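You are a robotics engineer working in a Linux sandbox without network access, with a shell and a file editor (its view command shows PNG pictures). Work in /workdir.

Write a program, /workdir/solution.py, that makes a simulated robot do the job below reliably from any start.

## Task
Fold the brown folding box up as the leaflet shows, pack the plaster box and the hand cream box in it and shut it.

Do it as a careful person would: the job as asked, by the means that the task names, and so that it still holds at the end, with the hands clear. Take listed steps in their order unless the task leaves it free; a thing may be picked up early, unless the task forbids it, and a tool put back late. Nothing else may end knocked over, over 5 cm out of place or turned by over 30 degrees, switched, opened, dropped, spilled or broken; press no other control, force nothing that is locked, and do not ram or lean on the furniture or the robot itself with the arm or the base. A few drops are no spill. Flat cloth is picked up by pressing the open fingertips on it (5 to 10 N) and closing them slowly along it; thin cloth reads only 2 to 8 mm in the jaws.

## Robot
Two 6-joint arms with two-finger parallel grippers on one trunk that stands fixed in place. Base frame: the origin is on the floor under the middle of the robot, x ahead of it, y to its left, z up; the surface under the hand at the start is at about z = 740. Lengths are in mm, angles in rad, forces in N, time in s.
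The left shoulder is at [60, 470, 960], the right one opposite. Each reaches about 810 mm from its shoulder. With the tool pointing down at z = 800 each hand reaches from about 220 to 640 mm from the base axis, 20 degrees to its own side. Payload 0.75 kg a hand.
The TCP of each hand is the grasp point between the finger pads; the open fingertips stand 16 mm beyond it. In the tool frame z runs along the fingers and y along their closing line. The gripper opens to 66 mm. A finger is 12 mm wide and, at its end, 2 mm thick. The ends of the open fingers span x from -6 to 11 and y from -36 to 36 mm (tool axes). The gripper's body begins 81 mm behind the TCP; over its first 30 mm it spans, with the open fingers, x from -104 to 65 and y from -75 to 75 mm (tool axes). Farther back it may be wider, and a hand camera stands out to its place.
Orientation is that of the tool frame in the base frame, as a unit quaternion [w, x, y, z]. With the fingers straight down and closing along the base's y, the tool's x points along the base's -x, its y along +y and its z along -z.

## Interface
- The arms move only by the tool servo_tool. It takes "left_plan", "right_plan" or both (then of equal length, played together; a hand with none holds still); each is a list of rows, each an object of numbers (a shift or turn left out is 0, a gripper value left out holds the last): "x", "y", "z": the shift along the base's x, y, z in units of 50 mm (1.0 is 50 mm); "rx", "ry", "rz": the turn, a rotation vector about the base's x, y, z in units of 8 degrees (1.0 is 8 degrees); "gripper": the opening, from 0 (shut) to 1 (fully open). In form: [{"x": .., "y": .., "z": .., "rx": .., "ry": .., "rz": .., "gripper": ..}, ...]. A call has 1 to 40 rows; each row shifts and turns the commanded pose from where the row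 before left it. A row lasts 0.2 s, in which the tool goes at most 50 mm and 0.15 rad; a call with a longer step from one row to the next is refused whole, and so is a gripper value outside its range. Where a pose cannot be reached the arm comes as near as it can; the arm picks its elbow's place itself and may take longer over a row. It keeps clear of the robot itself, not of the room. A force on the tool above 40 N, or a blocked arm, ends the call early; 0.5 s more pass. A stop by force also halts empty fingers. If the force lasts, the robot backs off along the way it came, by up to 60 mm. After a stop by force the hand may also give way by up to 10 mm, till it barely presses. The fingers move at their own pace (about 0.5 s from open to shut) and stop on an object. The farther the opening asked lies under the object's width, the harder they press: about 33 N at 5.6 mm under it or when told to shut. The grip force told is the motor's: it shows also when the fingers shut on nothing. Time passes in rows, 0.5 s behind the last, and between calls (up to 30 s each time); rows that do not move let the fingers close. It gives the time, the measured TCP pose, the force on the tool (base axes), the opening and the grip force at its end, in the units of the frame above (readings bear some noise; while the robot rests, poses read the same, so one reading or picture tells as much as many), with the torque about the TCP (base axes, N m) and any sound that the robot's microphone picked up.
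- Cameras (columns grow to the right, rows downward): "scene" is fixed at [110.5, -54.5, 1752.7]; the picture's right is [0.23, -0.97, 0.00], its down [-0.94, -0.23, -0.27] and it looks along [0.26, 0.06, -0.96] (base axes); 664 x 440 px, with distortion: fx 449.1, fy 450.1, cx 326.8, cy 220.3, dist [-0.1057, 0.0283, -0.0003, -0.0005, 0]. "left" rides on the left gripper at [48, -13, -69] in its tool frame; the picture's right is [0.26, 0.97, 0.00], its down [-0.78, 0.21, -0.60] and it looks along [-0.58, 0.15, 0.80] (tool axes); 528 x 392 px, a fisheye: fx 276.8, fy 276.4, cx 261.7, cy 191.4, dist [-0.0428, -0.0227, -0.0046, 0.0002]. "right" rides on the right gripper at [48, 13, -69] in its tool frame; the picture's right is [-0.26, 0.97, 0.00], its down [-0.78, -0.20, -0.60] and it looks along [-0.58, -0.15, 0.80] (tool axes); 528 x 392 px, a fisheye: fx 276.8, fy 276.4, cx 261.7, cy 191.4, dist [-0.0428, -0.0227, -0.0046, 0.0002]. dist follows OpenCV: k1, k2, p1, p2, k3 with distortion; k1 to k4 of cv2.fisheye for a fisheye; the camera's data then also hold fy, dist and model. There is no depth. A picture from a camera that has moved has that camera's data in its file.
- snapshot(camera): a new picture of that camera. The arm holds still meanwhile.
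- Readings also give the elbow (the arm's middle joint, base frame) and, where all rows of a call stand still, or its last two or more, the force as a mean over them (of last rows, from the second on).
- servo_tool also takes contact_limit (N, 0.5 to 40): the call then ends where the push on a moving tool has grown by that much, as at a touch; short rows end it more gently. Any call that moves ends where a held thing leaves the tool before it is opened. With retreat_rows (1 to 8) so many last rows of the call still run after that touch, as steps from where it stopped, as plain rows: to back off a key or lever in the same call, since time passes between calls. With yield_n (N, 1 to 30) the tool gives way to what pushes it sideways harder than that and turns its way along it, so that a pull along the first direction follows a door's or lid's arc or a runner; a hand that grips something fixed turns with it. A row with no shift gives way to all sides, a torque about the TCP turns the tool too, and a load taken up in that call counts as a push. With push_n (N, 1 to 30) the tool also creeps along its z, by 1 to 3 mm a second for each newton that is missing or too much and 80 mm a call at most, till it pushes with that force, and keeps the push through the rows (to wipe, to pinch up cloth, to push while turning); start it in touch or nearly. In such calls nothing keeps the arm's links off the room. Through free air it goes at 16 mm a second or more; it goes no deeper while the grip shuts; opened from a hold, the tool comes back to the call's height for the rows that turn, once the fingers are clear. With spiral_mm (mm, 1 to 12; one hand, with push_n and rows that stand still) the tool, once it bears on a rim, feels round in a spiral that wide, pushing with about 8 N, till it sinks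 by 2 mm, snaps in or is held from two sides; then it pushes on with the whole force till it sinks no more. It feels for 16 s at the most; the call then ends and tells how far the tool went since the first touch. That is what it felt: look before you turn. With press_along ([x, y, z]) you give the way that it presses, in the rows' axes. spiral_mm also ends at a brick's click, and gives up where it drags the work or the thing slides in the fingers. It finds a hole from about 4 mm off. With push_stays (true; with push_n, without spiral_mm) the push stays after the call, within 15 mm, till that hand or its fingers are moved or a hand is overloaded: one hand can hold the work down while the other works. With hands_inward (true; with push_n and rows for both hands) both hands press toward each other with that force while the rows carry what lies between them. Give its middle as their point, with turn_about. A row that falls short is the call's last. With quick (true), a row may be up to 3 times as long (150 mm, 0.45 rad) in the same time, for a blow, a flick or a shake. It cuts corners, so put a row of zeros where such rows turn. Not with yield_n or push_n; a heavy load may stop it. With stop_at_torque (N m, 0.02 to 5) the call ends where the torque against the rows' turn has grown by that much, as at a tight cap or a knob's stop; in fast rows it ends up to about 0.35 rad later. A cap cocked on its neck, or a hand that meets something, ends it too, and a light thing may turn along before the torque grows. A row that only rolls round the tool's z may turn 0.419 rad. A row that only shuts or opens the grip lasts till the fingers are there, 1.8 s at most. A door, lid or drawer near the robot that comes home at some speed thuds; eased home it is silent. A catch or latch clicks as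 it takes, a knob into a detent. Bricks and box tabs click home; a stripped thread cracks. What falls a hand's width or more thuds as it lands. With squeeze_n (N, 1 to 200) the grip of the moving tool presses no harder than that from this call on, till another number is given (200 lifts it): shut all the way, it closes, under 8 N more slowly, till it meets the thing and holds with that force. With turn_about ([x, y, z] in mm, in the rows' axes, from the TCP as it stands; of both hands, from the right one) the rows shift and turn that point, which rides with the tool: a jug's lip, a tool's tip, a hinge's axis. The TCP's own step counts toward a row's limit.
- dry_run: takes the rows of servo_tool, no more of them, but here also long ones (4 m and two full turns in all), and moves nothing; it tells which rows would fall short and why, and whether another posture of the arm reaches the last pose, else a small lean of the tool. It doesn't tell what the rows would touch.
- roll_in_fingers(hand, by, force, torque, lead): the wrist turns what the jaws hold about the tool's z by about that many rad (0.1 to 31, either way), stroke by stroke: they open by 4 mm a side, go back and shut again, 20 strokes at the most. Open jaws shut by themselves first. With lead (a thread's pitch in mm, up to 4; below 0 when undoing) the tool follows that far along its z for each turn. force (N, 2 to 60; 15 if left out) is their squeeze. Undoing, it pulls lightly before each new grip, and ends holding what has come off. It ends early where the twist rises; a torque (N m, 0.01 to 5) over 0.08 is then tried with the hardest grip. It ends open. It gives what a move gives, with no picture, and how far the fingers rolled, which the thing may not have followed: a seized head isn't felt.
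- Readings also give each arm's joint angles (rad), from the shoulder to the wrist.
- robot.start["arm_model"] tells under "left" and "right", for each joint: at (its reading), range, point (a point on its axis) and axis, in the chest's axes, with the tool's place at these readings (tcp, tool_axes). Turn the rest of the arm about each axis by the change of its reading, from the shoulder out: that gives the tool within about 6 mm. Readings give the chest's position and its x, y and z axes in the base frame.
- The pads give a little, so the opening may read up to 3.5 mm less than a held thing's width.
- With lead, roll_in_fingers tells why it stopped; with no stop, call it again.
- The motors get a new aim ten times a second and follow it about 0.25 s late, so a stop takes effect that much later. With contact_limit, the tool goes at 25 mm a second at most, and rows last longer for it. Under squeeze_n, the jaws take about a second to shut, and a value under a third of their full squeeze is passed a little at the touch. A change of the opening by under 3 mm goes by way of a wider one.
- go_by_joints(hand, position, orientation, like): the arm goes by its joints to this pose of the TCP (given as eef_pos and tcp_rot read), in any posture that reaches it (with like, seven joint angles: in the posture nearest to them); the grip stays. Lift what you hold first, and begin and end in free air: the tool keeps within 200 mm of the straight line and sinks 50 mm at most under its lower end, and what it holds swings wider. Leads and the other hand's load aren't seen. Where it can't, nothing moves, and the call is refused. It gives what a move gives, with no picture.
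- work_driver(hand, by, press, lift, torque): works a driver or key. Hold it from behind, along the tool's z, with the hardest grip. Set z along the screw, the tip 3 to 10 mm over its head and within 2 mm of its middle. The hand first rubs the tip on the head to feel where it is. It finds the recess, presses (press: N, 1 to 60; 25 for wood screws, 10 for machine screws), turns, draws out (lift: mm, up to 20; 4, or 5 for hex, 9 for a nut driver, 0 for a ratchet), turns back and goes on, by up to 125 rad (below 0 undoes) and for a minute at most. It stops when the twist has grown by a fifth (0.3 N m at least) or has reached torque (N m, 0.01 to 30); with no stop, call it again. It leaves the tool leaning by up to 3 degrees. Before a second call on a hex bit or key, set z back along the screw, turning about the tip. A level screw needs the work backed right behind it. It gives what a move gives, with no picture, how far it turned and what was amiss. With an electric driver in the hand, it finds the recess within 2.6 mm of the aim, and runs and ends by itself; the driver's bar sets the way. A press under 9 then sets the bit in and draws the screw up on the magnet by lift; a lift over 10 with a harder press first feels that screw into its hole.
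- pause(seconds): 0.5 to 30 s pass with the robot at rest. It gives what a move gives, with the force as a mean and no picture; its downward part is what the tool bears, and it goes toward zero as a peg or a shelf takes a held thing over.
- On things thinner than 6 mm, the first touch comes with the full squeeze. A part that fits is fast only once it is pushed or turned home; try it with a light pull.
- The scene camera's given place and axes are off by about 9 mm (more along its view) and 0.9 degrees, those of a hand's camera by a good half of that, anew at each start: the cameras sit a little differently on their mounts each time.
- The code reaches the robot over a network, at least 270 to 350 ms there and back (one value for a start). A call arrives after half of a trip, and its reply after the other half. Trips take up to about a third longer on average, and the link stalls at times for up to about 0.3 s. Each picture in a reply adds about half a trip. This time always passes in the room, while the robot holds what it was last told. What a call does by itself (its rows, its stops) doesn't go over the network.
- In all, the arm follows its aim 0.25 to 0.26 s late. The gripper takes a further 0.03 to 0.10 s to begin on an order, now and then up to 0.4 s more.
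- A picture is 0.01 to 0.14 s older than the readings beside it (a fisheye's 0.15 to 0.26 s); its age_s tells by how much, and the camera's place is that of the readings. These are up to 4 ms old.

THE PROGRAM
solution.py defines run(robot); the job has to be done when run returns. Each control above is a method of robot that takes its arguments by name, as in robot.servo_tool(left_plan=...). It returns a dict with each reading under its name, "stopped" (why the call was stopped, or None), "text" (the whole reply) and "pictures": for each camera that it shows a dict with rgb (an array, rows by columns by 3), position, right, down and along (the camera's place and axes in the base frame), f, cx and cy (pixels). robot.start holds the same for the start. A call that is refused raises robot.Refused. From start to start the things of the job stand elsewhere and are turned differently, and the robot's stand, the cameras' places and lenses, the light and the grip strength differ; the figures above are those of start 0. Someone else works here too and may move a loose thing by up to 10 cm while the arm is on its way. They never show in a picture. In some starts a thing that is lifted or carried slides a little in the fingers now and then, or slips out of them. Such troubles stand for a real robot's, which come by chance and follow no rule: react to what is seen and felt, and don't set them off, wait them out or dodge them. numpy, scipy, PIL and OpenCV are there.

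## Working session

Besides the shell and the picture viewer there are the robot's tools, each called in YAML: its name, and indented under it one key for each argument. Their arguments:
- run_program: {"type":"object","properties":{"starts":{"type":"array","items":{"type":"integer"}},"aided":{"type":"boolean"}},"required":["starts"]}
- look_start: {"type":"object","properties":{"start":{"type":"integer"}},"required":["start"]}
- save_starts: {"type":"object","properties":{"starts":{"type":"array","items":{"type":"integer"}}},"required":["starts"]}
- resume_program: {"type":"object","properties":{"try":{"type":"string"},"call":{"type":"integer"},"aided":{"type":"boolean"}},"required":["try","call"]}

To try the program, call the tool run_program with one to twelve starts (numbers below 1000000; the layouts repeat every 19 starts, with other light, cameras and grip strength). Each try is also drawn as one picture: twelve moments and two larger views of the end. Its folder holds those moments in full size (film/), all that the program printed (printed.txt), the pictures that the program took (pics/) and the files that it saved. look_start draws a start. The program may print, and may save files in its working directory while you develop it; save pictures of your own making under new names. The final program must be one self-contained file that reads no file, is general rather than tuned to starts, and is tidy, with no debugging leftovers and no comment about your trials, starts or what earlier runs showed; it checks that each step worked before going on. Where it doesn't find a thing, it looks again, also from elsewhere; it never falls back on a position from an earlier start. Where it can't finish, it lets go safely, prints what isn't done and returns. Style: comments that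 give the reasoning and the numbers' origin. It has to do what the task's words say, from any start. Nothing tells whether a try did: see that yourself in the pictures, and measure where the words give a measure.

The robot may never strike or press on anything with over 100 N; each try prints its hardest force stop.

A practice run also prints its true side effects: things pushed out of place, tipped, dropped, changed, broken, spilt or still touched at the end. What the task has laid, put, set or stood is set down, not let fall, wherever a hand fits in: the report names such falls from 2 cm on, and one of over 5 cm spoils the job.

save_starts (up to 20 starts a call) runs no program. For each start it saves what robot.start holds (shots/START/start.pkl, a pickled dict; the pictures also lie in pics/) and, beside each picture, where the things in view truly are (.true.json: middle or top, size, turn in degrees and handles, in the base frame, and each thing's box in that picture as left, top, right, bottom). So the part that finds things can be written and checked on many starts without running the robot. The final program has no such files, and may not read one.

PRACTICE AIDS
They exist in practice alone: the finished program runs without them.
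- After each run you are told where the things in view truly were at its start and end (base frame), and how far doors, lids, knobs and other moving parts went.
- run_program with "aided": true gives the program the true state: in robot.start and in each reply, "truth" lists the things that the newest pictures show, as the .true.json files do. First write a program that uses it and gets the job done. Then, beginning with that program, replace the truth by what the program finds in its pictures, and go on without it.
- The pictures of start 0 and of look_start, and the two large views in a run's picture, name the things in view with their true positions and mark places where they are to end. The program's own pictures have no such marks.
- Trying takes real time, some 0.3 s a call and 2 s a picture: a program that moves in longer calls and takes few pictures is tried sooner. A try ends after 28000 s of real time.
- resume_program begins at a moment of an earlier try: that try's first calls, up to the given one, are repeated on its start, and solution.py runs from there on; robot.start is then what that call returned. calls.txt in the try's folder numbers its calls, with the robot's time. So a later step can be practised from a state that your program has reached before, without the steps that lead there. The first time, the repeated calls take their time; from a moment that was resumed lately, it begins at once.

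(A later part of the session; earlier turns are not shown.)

```bash
cd /workdir && ls -la . src dev runs && cat src/a_geometry.py src/b_arm.py src/c_box.py
```

```text
.:
total 44
drwxr-xr-x  9 agent agent 4096 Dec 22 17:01 .
drwxr-xr-x 22 root  root  4096 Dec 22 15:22 ..
drwxr-xr-x  3 agent agent 4096 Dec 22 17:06 dev
drwxr-xr-x  2 agent agent 4096 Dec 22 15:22 pics
drwxr-xr-x 27 agent agent 4096 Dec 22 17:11 runs
drwxr-xr-x 21 agent agent 4096 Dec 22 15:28 shots
-rw-r--r--  1 agent agent  913 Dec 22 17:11 solution.py
drwxr-xr-x  3 agent agent 4096 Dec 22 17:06 src
drwxr-xr-x  3 agent agent 4096 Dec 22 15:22 start0
drwxr-xr-x  2 agent agent 4096 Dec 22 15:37 tmp

dev:
total 104
drwxr-xr-x 3 agent agent 4096 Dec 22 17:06 .
drwxr-xr-x 9 agent agent 4096 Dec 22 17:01 ..
drwxr-xr-x 2 agent agent 4096 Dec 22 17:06 __pycache__
-rw-r--r-- 1 agent agent 3705 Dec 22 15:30 base0.py
-rw-r--r-- 1 agent agent 5348 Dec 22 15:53 core0.py
-rw-r--r-- 1 agent agent  393 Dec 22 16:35 exp_main.py
-rw-r--r-- 1 agent agent 1811 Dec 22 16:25 exp_side.py
-rw-r--r-- 1 agent agent 2050 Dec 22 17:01 harness.py
-rw-r--r-- 1 agent agent 2546 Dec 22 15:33 kin0.py
-rwxr-xr-x 1 agent agent  627 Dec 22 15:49 last.sh
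-rw-r--r-- 1 agent agent 1104 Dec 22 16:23 lay.py
-rw-r--r-- 1 agent agent  645 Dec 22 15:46 plot.py
-rw-r--r-- 1 agent agent 3771 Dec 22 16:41 steps0.py
-rw-r--r-- 1 agent agent 4317 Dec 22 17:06 steps1.py
-rw-r--r-- 1 agent agent 1583 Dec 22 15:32 t1.py
-rw-r--r-- 1 agent agent  824 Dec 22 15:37 t2.py
-rw-r--r-- 1 agent agent 1646 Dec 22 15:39 t3.py
-rw-r--r-- 1 agent agent 1315 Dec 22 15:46 t4.py
-rw-r--r-- 1 agent agent 1742 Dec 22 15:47 t5.py
-rw-r--r-- 1 agent agent 1870 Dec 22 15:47 t6.py
-rw-r--r-- 1 agent agent 1024 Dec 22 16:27 t7.py
-rw-r--r-- 1 agent agent 2309 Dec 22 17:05 t8.py
-rw-r--r-- 1 agent agent 5480 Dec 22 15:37 vis0.py

runs:
total 108
drwxr-xr-x 27 agent agent 4096 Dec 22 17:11 .
drwxr-xr-x  9 agent agent 4096 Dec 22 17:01 ..
drwxr-xr-x  4 agent agent 4096 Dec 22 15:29 002_start0
drwxr-xr-x  4 agent agent 4096 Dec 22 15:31 003_start9
drwxr-xr-x  4 agent agent 4096 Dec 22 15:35 004_start2
drwxr-xr-x  4 agent agent 4096 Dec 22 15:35 004_start9
drwxr-xr-x  4 agent agent 4096 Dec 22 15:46 005_start9
drwxr-xr-x  4 agent agent 4096 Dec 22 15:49 006_start9
drwxr-xr-x  4 agent agent 4096 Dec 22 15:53 007_start9
drwxr-xr-x  4 agent agent 4096 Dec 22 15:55 008_start9
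drwxr-xr-x  4 agent agent 4096 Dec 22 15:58 009_start9
drwxr-xr-x  4 agent agent 4096 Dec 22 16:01 010_start9
drwxr-xr-x  4 agent agent 4096 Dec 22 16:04 011_start9
drwxr-xr-x  4 agent agent 4096 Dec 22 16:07 012_start9
drwxr-xr-x  4 agent agent 4096 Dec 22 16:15 013_start9
drwxr-xr-x  4 agent agent 4096 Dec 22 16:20 014_start9
drwxr-xr-x  4 agent agent 4096 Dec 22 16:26 015_start9
drwxr-xr-x  4 agent agent 4096 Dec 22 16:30 016_start9
drwxr-xr-x  4 agent agent 4096 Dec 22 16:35 017_start9
drwxr-xr-x  4 agent agent 4096 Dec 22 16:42 018_start9
drwxr-xr-x  4 agent agent 4096 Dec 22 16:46 019_start9
drwxr-xr-x  4 agent agent 4096 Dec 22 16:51 020_start9
drwxr-xr-x  4 agent agent 4096 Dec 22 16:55 021_start9
drwxr-xr-x  4 agent agent 4096 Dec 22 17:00 022_start2
drwxr-xr-x  4 agent agent 4096 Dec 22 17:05 023_start9
drwxr-xr-x  4 agent agent 4096 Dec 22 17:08 024_start9
drwxr-xr-x  4 agent agent 4096 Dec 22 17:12 025_start9

src:
total 32
drwxr-xr-x 3 agent agent  4096 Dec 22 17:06 .
drwxr-xr-x 9 agent agent  4096 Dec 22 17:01 ..
drwxr-xr-x 2 agent agent  4096 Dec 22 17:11 __pycache__
-rw-r--r-- 1 agent agent  1373 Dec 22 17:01 a_geometry.py
-rw-r--r-- 1 agent agent 11056 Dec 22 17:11 b_arm.py
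-rw-r--r-- 1 agent agent  3122 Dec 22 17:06 c_box.py
"""Fold the brown box as the leaflet shows, pack the two goods in it and shut it.

Lengths are in mm and forces in N. Joint angles are in rad, all other angles in degrees.
"""
import itertools
from collections import namedtuple

import cv2
import numpy as np
from scipy.optimize import least_squares
from scipy.spatial.transform import Rotation

TABLE = 740.0


class Trouble(Exception):
    """A step did not go as planned."""


class OutOfReach(Trouble):
    """A pose lies beyond what an arm can do."""


# ---------------------------------------------------------------- geometry

def sind(a):
    return np.sin(np.radians(a))


def cosd(a):
    return np.cos(np.radians(a))


def unit(v):
    return np.asarray(v, float) / (np.linalg.norm(v, axis=-1, keepdims=True) + 1e-9)


def turn(vector):
    return cv2.Rodrigues(np.asarray(vector, float))[0]


def turn_vector(matrix):
    return Rotation.from_matrix(matrix).as_rotvec()


def rot_x(a):
    return turn([np.radians(a), 0, 0])


def rot_y(a):
    return turn([0, np.radians(a), 0])


def rot_z(a):
    return turn([0, 0, np.radians(a)])


def tool(yaw, lean=0, toward=0):
    """Fingers down, then leaned so that they point toward the azimuth given.

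    At yaw 0 they close along y and the camera is on the -x side.
    """
    return rot_z(toward) @ rot_y(-lean) @ rot_z(yaw - toward) @ np.diag([-1.0, 1, -1])
from a_geometry import *
# ---------------------------------------------------------------- arms

# Link lengths and joint ranges as robot.start["arm_model"] gives them.
UPPER_ARM = np.array([59.55, 0, 300])
FOREARM = 300.0
HAND = 199.7
JOINT_LOW = np.array([-3.05, -1.81, 0.04, -3.05, -1.83, -3.05])
JOINT_HIGH = np.array([3.05, 1.22, 3.10, 3.05, 2.19, 3.05])
TIP = np.array([0, 0, 16.0])
JAW = 66.0
# How far the joints give under load, in N mm per rad.
STIFFNESS = np.array([180, 240, 240, 30, 150, 10]) * 1000.0

# A point of a path: place between the fingertips, tool axes, opening, force to exert.
Point = namedtuple("Point", "place axes opening force", defaults=(None,) * 4)


class Arm:
    """One arm, commanded by where its fingertips truly are.

    The readings are off by an offset in each joint, which calibration finds. Friction makes a
    joint trail its command by a band of play, so the command is made to lead by that band.
    """

    def __init__(self, name, reading):
        self.name = name
        self.side = 1 if name == "left" else -1
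        self.shoulder = np.array([60, 470 * self.side, 960.0])
        self.offsets = np.zeros(6)
        self.mount_error = np.zeros(6)
        self.reading = reading
        self.opening = min(self.width(), JAW)
        self.friction = 1.0
        # Covariance of the command's place and turn and of the friction, see learn().
        self.doubt = np.diag([0] * 6 + [0.15 ** 2])
        self.restart()

    def restart(self):
        """Take the measured pose for the commanded one, as at the start or after a stop."""
        self.command = self.read_pose()
        self.goal = Point(*self.pose(), self.opening, np.zeros(3))
        self.lead = np.zeros(6)
        self.doubt = np.diag([8.0 ** 2] * 3 + [0.02 ** 2] * 3 + [self.doubt[6, 6]])

    def forward(self, q):
        """The TCP, the tool's axes, and a point on and the direction of each joint's axis."""
        spin = -self.side
        waist = turn([0, 0, spin * q[0]])
        upper = waist @ turn([0, q[1], 0])
        fore = upper @ turn([0, q[2], 0])
        rolled = fore @ turn([0, 0, spin * q[3]])
        axes = rolled @ turn([0, q[4], 0]) @ turn([0, 0, spin * q[5]])
        elbow = self.shoulder + upper @ UPPER_ARM
        wrist = elbow + fore[:, 2] * FOREARM
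        pivots = np.array([self.shoulder, self.shoulder, elbow, wrist, wrist, wrist])
        lines = np.array([spin * waist[:, 2], waist[:, 1], waist[:, 1],
                          spin * fore[:, 2], rolled[:, 1], spin * axes[:, 2]])
        return wrist + axes[:, 2] * HAND, axes, pivots, lines

    def inverse(self, tcp, axes):
        """Joint angles, elbow up, for a pose of the TCP."""
        wrist = tcp - axes[:, 2] * HAND - self.shoulder
        d, a, b = np.linalg.norm(wrist), np.linalg.norm(UPPER_ARM), FOREARM
        d = min(d, a + b - 0.01)
        azimuth = np.arctan2(wrist[1], wrist[0])
        polar = np.arctan2(np.hypot(wrist[0], wrist[1]), wrist[2])
        upper = (polar - np.arccos((a * a + d * d - b * b) / (2 * a * d))
                 - np.arctan2(UPPER_ARM[0], UPPER_ARM[2]))
        fore = polar + np.arccos((b * b + d * d - a * a) / (2 * b * d))
        m = (turn([0, 0, azimuth]) @ turn([0, fore, 0])).T @ axes
        spin = -self.side
        return np.array([spin * azimuth, upper, fore - upper, spin * np.arctan2(m[1, 2], m[0, 2]),
                         np.arccos(m[2, 2]), spin * np.arctan2(m[2, 1], -m[2, 0])])

    def read_pose(self):
        w, x, y, z = self.reading[self.name + "_tcp_rot"]
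        return (np.array(self.reading[self.name + "_eef_pos"], float),
                Rotation.from_quat([x, y, z, w]).as_matrix())

    def read_joints(self):
        return self.inverse(*self.read_pose())

    def width(self):
        return self.reading[self.name + "_width"]

    def force(self):
        return np.array(self.reading[self.name + "_contact_force"], float)

    def pose(self):
        tcp, axes = self.forward(self.read_joints() + self.offsets)[:2]
        return tcp + axes @ TIP, axes

    def joints_for(self, point):
        """What the joints have to read for the fingertips to be at this point."""
        q = self.inverse(point.place - point.axes @ TIP, point.axes)
        # Under 0.45 rad the elbow is so nearly straight that the arm cannot be steered.
        if q[2] < 0.45 or np.any(q - self.offsets < JOINT_LOW + 0.02) \
                or np.any(q - self.offsets > JOINT_HIGH - 0.02):
            raise OutOfReach(f"the {self.name} hand cannot reach {point.place.round()}")
        return q - self.offsets

    def path(self, *points, step=30):
        """One point for each row along straight lines. What a point leaves out stays as it is."""
        last, out = self.goal, []
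        for point in points:
            point = Point(*(old if new is None else new for old, new in zip(last, point)))
            q0, q1 = self.joints_for(last), self.joints_for(point)
            swing = turn_vector(point.axes @ last.axes.T)
            # The shortest turn may lead the wrist past its stop, so long ones go by the joints.
            by_joints = abs(q1[5] - q0[5]) > 1.2
            angle = np.abs(q1 - q0)[[0, 3, 4, 5]].sum() if by_joints else np.linalg.norm(swing)
            count = int(np.ceil(max(np.linalg.norm(point.place - last.place) / step, angle / 0.11,
                                    np.linalg.norm(point.force - last.force) / 4, 1)))
            for t in np.arange(1, count + 1) / count:
                axes = (self.forward(q0 + (q1 - q0) * t + self.offsets)[1] if by_joints
                        else turn(swing * t) @ last.axes)
                between = Point(*(old + (new - old) * t for old, new in zip(last, point)))
                out.append(between._replace(axes=axes))
            last = point
        return out

    def give(self, q, force):
        """How far the joints bend when the fingertips exert this force."""
        tcp, axes, pivots, lines = self.forward(q)
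        return np.cross(lines, tcp + axes @ TIP - pivots) @ force / STIFFNESS

    def play(self, q):
        """Half the friction band. The shoulder's grows with the weight that it holds out."""
        out = np.linalg.norm((self.forward(q)[2][3] - self.shoulder)[:2])
        return np.radians([0.145, (0.3 + 0.0018 * out) * self.friction, 0.25, 0.09, 0.165, 0.2])

    def rows(self, path):
        """The rows of servo_tool for a path."""
        def solve(point):
            q = self.inverse(point.place - point.axes @ TIP, point.axes) - self.offsets
            return q, self.give(q, point.force)

        before, bent_before = solve(self.goal)
        self.expected, self.slid = self.read_joints(), np.zeros(6)
        rows = []
        for point in path:
            q, bent = solve(point)
            play = self.play(q)
            # The lead crosses the band within the first millimetre or two of a new direction.
            self.lead = np.clip(self.lead + 12 * (q - before) + 3 * (bent - bent_before),
                                -play, play)
            before, bent_before = q, bent
            aim = q + bent + self.lead
            slide = np.clip(self.expected, aim - play, aim + play) - self.expected
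            self.slid = np.where(slide * self.slid < 0, 0, self.slid) + slide
            self.expected += slide
            tcp, axes = self.forward(aim)[:2]
            shift, swing = tcp - self.command[0], turn_vector(axes @ self.command[1].T)
            shift *= 49.5 / max(49.5, np.linalg.norm(shift))
            swing *= 0.148 / max(0.148, np.linalg.norm(swing))
            self.command = (self.command[0] + shift, turn(swing) @ self.command[1])
            row = dict(zip(("x", "y", "z", "rx", "ry", "rz"),
                           np.r_[shift / 50, np.degrees(swing) / 8].tolist()))
            if abs(point.opening - self.opening) > 1e-6:
                self.opening = point.opening
                row["gripper"] = float(np.clip(point.opening / JAW, 0, 1))
            rows.append(row)
        self.goal = path[-1]
        return rows

    def learn(self):
        """After a move through free air, correct what is believed of command and friction.

        The commanded pose is never told, so a Kalman filter infers it from the joints' misses.
        """
        q = self.read_joints()
        tcp, axes, pivots, lines = self.forward(q)
        moved = np.abs(self.slid) > np.radians(0.5)
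        jacobian = np.c_[np.cross(lines, tcp - pivots), lines @ axes].T
        effect = np.c_[np.linalg.pinv(jacobian),
                       -np.eye(6)[1] * np.sign(self.slid) * self.play(q)][moved]
        self.doubt += np.diag([0.2 ** 2] * 3 + [0.0003 ** 2] * 3 + [0.01 ** 2])
        noise = np.radians(0.15) ** 2 * np.eye(moved.sum())
        gain = self.doubt @ effect.T @ np.linalg.inv(effect @ self.doubt @ effect.T + noise)
        change = gain @ (q - self.expected)[moved]
        self.doubt -= gain @ effect @ self.doubt
        self.command = (self.command[0] + change[:3], self.command[1] @ turn(change[3:6]))
        self.friction += change[6]


class Body:
    """Both arms and the calls that move them."""

    def __init__(self, robot):
        self.robot = robot
        reading = robot.pause(seconds=0.5)
        self.left, self.right = Arm("left", reading), Arm("right", reading)
        self.arms = (self.left, self.right)
        self.heard = ""

    def call(self, name, **arguments):
        try:
            reply = getattr(self.robot, name)(**arguments)
        except self.robot.Refused as refusal:
            for arm in self.arms:
                arm.restart()
            raise Trouble(f"a call was refused: {refusal}")
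        if "left_eef_pos" in reply:
            self.left.reading = self.right.reading = reply
        self.heard += reply["text"]
        return reply

    def wait(self, seconds):
        self.call("pause", seconds=seconds)

    def follow(self, paths, touching=False, **options):
        """Play a path for one arm or for both. A stop of any kind is a Trouble."""
        length = max(len(path) for path in paths.values())
        for first in range(0, length, 40):
            plans = {arm.name + "_plan":
                     arm.rows((path + path[-1:] * (length - len(path)))[first:first + 40])
                     for arm, path in paths.items()}
            reply = self.call("servo_tool", **plans, **options)
            if reply["stopped"] or "out of reach" in reply["text"]:
                for arm in self.arms:
                    if arm in paths or arm.name in (reply["stopped"] or ""):
                        arm.restart()
                raise Trouble(reply["stopped"] or "a move fell short")
            if not touching:
                for arm in paths:
                    arm.learn()

    def move(self, arm, *points, step=30):
        self.follow({arm: arm.path(*points, step=step)})

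    def push(self, arm, *points, step=4, **options):
        """A slow move in touch with something."""
        self.follow({arm: arm.path(*points, step=step)}, touching=True, **options)
from b_arm import *
# ---------------------------------------------------------------- the box

# The blank as the hand cameras measure it. Its own axes: origin in the middle of the floor,
# X across, Y toward the lid, Z up from the table.
CARD = 3.0
HALF_X, HALF_Y = 86.5, 76.5
WALL = 53.0
EAR_Y = 73.2
LID, LID_X, WING = 143.5, 82.3, 44.7

Panel = namedtuple("Panel", "parent hinge axis outline")


def cut_blank():
    """The panels, parents first. Each outline begins and ends on the panel's hinge."""
    def across(parent, way, half):
        outline = half + [(-x, y) for x, y in reversed(half)]
        return Panel(parent, (0, half[0][1]), (way, 0), np.array(outline))

    panels = {
        "floor": across(None, 1, [(86.5, -76.5), (86.5, 76.5)]),
        "front wall": across("floor", -1, [(87.5, -76.5), (87.5, -129.5)]),
        "wall top": across("front wall", -1, [(85, -129.5), (85, -136.5)]),
        "inner wall": across("wall top", -1, [(84.5, -136.5), (81.5, -186.5), (65, -186.5),
                                              (63, -189.5), (32, -189.5), (30, -186.5)]),
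        "back wall": across("floor", 1, [(85, 76.5), (85, 129.5)]),
        "lid": across("back wall", 1, [(82.3, 129.5), (82.3, 273)]),
        "flap": across("lid", 1, [(77, 273), (65, 318)]),
    }
    for name, k in (("near", -1), ("far", 1)):
        side = [(86.5, -73.2), (139.5, -73.2), (139.5, 73.2), (86.5, 73.2)]
        ear = [(90, 73.2), (90, 132.5), (126.5, 132.5), (138, 113), (138, 73.2)]
        wing = [(82.3, 136), (94, 141), (106, 152), (118, 169), (127, 188), (127, 249), (82.3, 265)]
        panels[name + " side"] = Panel("floor", (k * 86.5, 0), (0, -k), np.array(side) * (k, 1))
        for end, e in ((" front ear", -1), (" back ear", 1)):
            panels[name + end] = Panel(name + " side", (0, e * 73.2), (e, 0),
                                       np.array(ear) * (k, e))
        panels[name + " wing"] = Panel("lid", (k * 82.3, 0), (0, -k), np.array(wing) * (k, 1))
    return panels


PANELS = cut_blank()
HINGES = list(PANELS)[1:]
SIDE_NAME = {-1: "near", 1: "far"}


class Box:
    """What is known of the box: where it lies and how far each crease is folded."""

    def __init__(self, x, y, yaw):
        self.state = dict.fromkeys(HINGES, 0.0) | {"x": x, "y": y, "yaw": yaw}

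    def axes(self):
        return rot_z(self.state["yaw"])

    def to_base(self, place):
        return np.asarray(place, float) @ self.axes().T + [self.state["x"], self.state["y"], TABLE]

    def from_base(self, place):
        return (place - self.to_base([0, 0, 0])) @ self.axes()

    def frames(self):
        """For each panel the turn and shift that take its flat middle plane to the base frame."""
        frames = {"floor": (self.axes(), self.to_base([0, 0, CARD / 2]))}
        for name in HINGES:
            panel = PANELS[name]
            fold = turn(np.r_[panel.axis, 0] * np.radians(self.state[name]))
            hinge = np.r_[panel.hinge, 0]
            axes, shift = frames[panel.parent]
            frames[name] = (axes @ fold, shift + axes @ (hinge - fold @ hinge))
        return frames
```

```bash
cd /workdir && cat dev/harness.py dev/steps1.py dev/last.sh solution.py
```

```text
"""dev wrapper: logs calls, keeps truth, saves pictures and resumable states"""
import sys,pickle,io,traceback; sys.path[:0]=['/workdir/src','/workdir/dev']
import numpy as np
from kin0 import boxpose
from vis0 import TRUE
np.set_printoptions(precision=1,suppress=True,linewidth=200)
class Spy:
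    def __init__(s,robot,n=0): s.r=robot; s.start=robot.start; s.Refused=robot.Refused; s.n=n; s.out=open('log.txt','w'); s.log=[]; s.truth={}; s.tag=''; s.last={}; s.states={}
    def p(s,*a): print(s.n,*a,file=s.out,flush=True)
    def __getattr__(s,name):
        if name.startswith('__'): raise AttributeError(name)
        def f(**kw):
            s.n+=1; r=getattr(s.r,name)(**kw); s.truth={t['name'].replace('brown folding ',''):t for t in r.get('truth') or []}
            if 'left_eef_pos' in r: s.last={k:v for k,v in r.items() if k not in('pictures','truth')}
            extra=[l for l in r['text'].split('\n') if not l.startswith(('clock','left_','right_','chest','left joints','right joints','taken','stops so far'))]
            if extra: s.p('   !',' | '.join(extra)[:200])
            if name=='snapshot': s.log.append(dict(n=s.n,cam=kw['camera'],tag=f'{s.n} {s.tag}',pic=dict(r['pictures'][kw['camera']]),truth=r.get('truth'),read=s.last))
            return r
        return f
    def angles(s,m=0.4): return {k:s.truth['box '+v]['now'] for k,v in TRUE.items() if 'box '+v in s.truth and abs(s.truth['box '+v]['now'])>m}
    def save(s): pickle.dump(s.log,open('log.pkl','wb'))
    def mark(s,job,name):
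        f=io.BytesIO(); P=pickle.Pickler(f); P.persistent_id=lambda o:'spy' if o is s else None; P.dump(job); open(f'state{s.n}.pkl','wb').write(f.getvalue()); s.p('MARK',name); s.tag=name
    def load(s,run,n):
        U=pickle.Unpickler(open(f'/workdir/runs/{run}/state{n}.pkl','rb')); U.persistent_load=lambda i:s; s.n=n; return U.load()
    def guard(s,fn):
        try: fn()
        except Exception as e: s.p('EXC',repr(e),[f'{t.name}:{t.lineno}' for t in traceback.extract_tb(e.__traceback__)][1:])
        finally: s.save()
from harness import *
from c_box import *
NAMES={'front':'front wall','top':'wall top','inner':'inner wall','back':'back wall','lid':'lid','flap':'flap'}
for a,b in (('L','near'),('R','far')): NAMES|={'side'+a:b+' side','fear'+a:b+' front ear','bear'+a:b+' back ear','wing'+a:b+' wing'}
class Job(Body):
    def __init__(s,robot):
        super().__init__(robot); s.box=Box(0,0,0)
        s.left.offsets=np.radians([1.17,.68,-.8,-3.67,.99,.28]); s.right.offsets=np.radians([-.66,-.48,.3,2.87,-.56,1.49])
        for a in s.arms: a.restart()
    def look(s,*cams):
        T={}
        for c in cams or ('scene',): s.call('snapshot',camera=c); T.update(s.robot.truth)
        s.take(T); s.robot.p('LOOK',{k:round(float(v),1) for k,v in s.box.state.items() if abs(v)>.5})
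    def take(s,T=None):
        T=T or s.robot.truth
        if 'box' in T: c0,R0=boxpose(T); s.box.state|=dict(x=c0[0],y=c0[1]+1.5,yaw=np.degrees(turn_vector(R0)[2]))
        s.box.state|={NAMES[k]:T['box '+v]['now'] for k,v in TRUE.items() if 'box '+v in T}
    def at(s,p,Q,out=None,w=JAW,f=(0,0,0)):
        side=0 if out is None else np.sign(np.dot(out,Q[:,1])); R=s.box.axes()@Q; s.off=np.array([3,side*w/2,0])
        return Point(s.box.to_base(p)-R@s.off,R,w,s.box.axes()@f)
    def face(s,a,lean=15): return tool(90*a.side,lean,-90*a.side)
    def pad(s,a): p,R=a.pose(); return s.box.from_base(p+R@s.off)
    def show(s,a,tag,*names):
        A=s.robot.angles(-1); bx=s.robot.truth.get('box')
        s.robot.p(tag,s.pad(a),'e',s.box.axes().T@(a.pose()[0]-a.goal.place),'F',(s.box.axes().T@a.force()).round(),'w',a.width(),[A.get(k) for k in names],*((s.box.from_base(bx['centre'])[:2].round(),bx['yaw'],bx['tilt']) if bx else ()))
    def up(s,a,z=90): p=a.goal.place.copy(); p[2]=TABLE+z; s.move(a,Point(force=np.zeros(3)),Point(p))
    def hold(s,a,x,y,w=JAW,lean=15,f=14):
        Q=s.face(a,lean); s.move(a,s.at((x,y,90),Q,w=w),s.at((x,y,14),Q,w=w))
        s.push(a,s.at((x,y,4),Q,w=w),s.at((x,y,4),Q,w=w,f=(0,0,-f))); s.show(a,'hold')
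    def slide(s,c=(384,20)):
        a=s.left; Q=s.face(a,10); s.hold(a,0,50,lean=10,f=10); st=dict(s.box.state); way=[]; d=np.r_[c[0]-st['x'],c[1]-st['y'],0]
        for t in np.linspace(0,1.05,6): s.box.state|=dict(x=st['x']+d[0]*t,y=st['y']+d[1]*t,yaw=st['yaw']*(1-t)); way.append(s.at((0,50,4),Q,f=(0,0,-10)+5*unit(d)))
        s.push(a,*way,step=8); s.show(a,'slid'); s.up(a)
    def side(s,k,Y=28):
        a=s.left; name='side'+'LR'[k>0]; Q=lambda l:rot_y(k*l)@s.face(a,15); out=(k,0,0)
        def at(t,r,fr=0,ft=0,fz=0,l=8,dz=0): return s.at((k*(86.5+r*cosd(t)),Y,1.3+r*sind(t)+dz),Q(l),out,f=(-k*(fr*cosd(t)+ft*sind(t)),0,-fr*sind(t)+ft*cosd(t)+fz))
        s.move(a,at(0,59,dz=80),at(0,59,dz=10))
        for n in range(3):
            s.push(a,at(0,59),at(0,59,fz=-3),at(0,53,8,fz=-3),step=3); s.show(a,'push',name)
            for t in (5,10,20,30,40): s.push(a,at(t,53,7,min(3,t/4)),step=3); s.show(a,t,name)
            s.move(a,at(35,62),at(0,62,dz=4),step=10); s.show(a,'rest',name)
            r=s.robot.angles().get(name,0); d=53*sind(r)-5
            if r>12: break
        else: raise Trouble('no lift')
        def under(t):
            e=np.array([53*cosd(t)+1.5*sind(t)-d*sind(12),53*sind(t)-1.5*cosd(t)-d*cosd(12)]); return at(np.degrees(np.arctan2(e[1],e[0])),np.hypot(*e),np.interp(t,[30,60],[5,0]),min(4,t/10))
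        s.push(a,*[under(t) for t in np.linspace(r,75,6)]); s.show(a,'under',name)
        s.push(a,*[at(t,40,0,5,l=np.interp(t,[90,131],[8,5])) for t in (85,100,110,120,131)]); s.show(a,'over',name)
        s.wait(8); s.show(a,'held',name)
        s.move(a,at(100,45,l=5),at(90,90,l=5),step=10); s.show(a,'off',name)
    def ear(s,k,e):
        a=s.left if e>0 else s.right; sn='side'+'LR'[k>0]; name='fb'[e>0]+'ear'+'LR'[k>0]; Q=s.face(a,12); z=30; x0=86.5+z*cosd(s.box.state[NAMES[sn]])
        def at(t,r=36,dz=0,w=JAW): return s.at((k*(x0-r*sind(t)),e*(73.2+r*cosd(t)),z+dz),Q,(-k,0,0),w)
        s.move(a,at(-40,48,50),at(-40,48))
        for t in (0,30,60,90,120):
            s.push(a,at(t-15),at(t),step=6); s.show(a,t,sn,name)
        s.push(a,at(135,w=40),at(150,w=23),at(168,w=10)); s.show(a,'pinch',sn,name)
        s.wait(8); s.show(a,'held',sn,name)
        s.move(a,at(150,w=33),at(130,dz=25),at(130,dz=55),step=8); s.show(a,'off',sn,name)
#!/bin/bash
# show log of newest run, and make a sheet of its pictures: last.sh [cols] [scale] [python slice]
d=$(ls -d /workdir/runs/*/ | sort | tail -1); echo $d; cut -c1-${W:-230} $d/log.txt | tail -${N:-70}; tail -5 $d/printed.txt | cut -c1-300
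cd /workdir/dev; python3 -c "
from base0 import *
L=pickle.load(open('$d/log.pkl','rb'))
ims=[]
for l in L[${3:-:}]:
    im=l['pic']['rgb'].copy()
    if l['cam']=='scene': im=cv2.resize(im[90:330,80:403],(528,392),interpolation=cv2.INTER_CUBIC)
    cv2.putText(im,l['tag'],(5,385),0,0.7,(255,255,0),2); ims.append(im)
if ims: sheet(ims,${1:-3},'/workdir/tmp/a.png',${2:-0.8})"
import sys; sys.path.insert(0,'/workdir/dev')
from steps1 import *
def run(robot):
    s=Spy(robot); s.guard(lambda:main(s))
def main(spy):
    s=Job(spy); L,R=s.arms; a=L; k=1; name='sideR'
    s.look(); s.slide((355,70)); s.look(); s.hold(R,10,-35,66,22); s.look('left','scene'); spy.mark(s,'far')
    Q=rot_y(8)@s.face(a,8)
    def at(t,r,fr=0,ft=0,fz=0,dz=0,w=50,cmd=None):
        p=s.at((86.5+r*cosd(t),28,.7+r*sind(t)+dz),Q,(1,0,0),w,f=(-(fr*cosd(t)+ft*sind(t)),0,-fr*sind(t)+ft*cosd(t)+fz)); return p._replace(opening=w if cmd is None else cmd)
    s.move(a,at(0,53,dz=80,cmd=66),at(0,53,dz=10,cmd=66))
    s.push(a,at(0,53,cmd=66),at(0,53,fz=-2,cmd=66),step=3); s.show(a,'down',name)
    s.push(a,at(0,53,fz=-2,cmd=0),*[at(0,53,8,fz=-2,cmd=0)]*8,squeeze_n=4); s.show(a,'sq',name)
    s.wait(2); s.show(a,'sq',name)
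    for t in (3,6,10,15,20,30,40): s.push(a,at(t,53,7,3,cmd=0),step=3); s.show(a,t,name)
```

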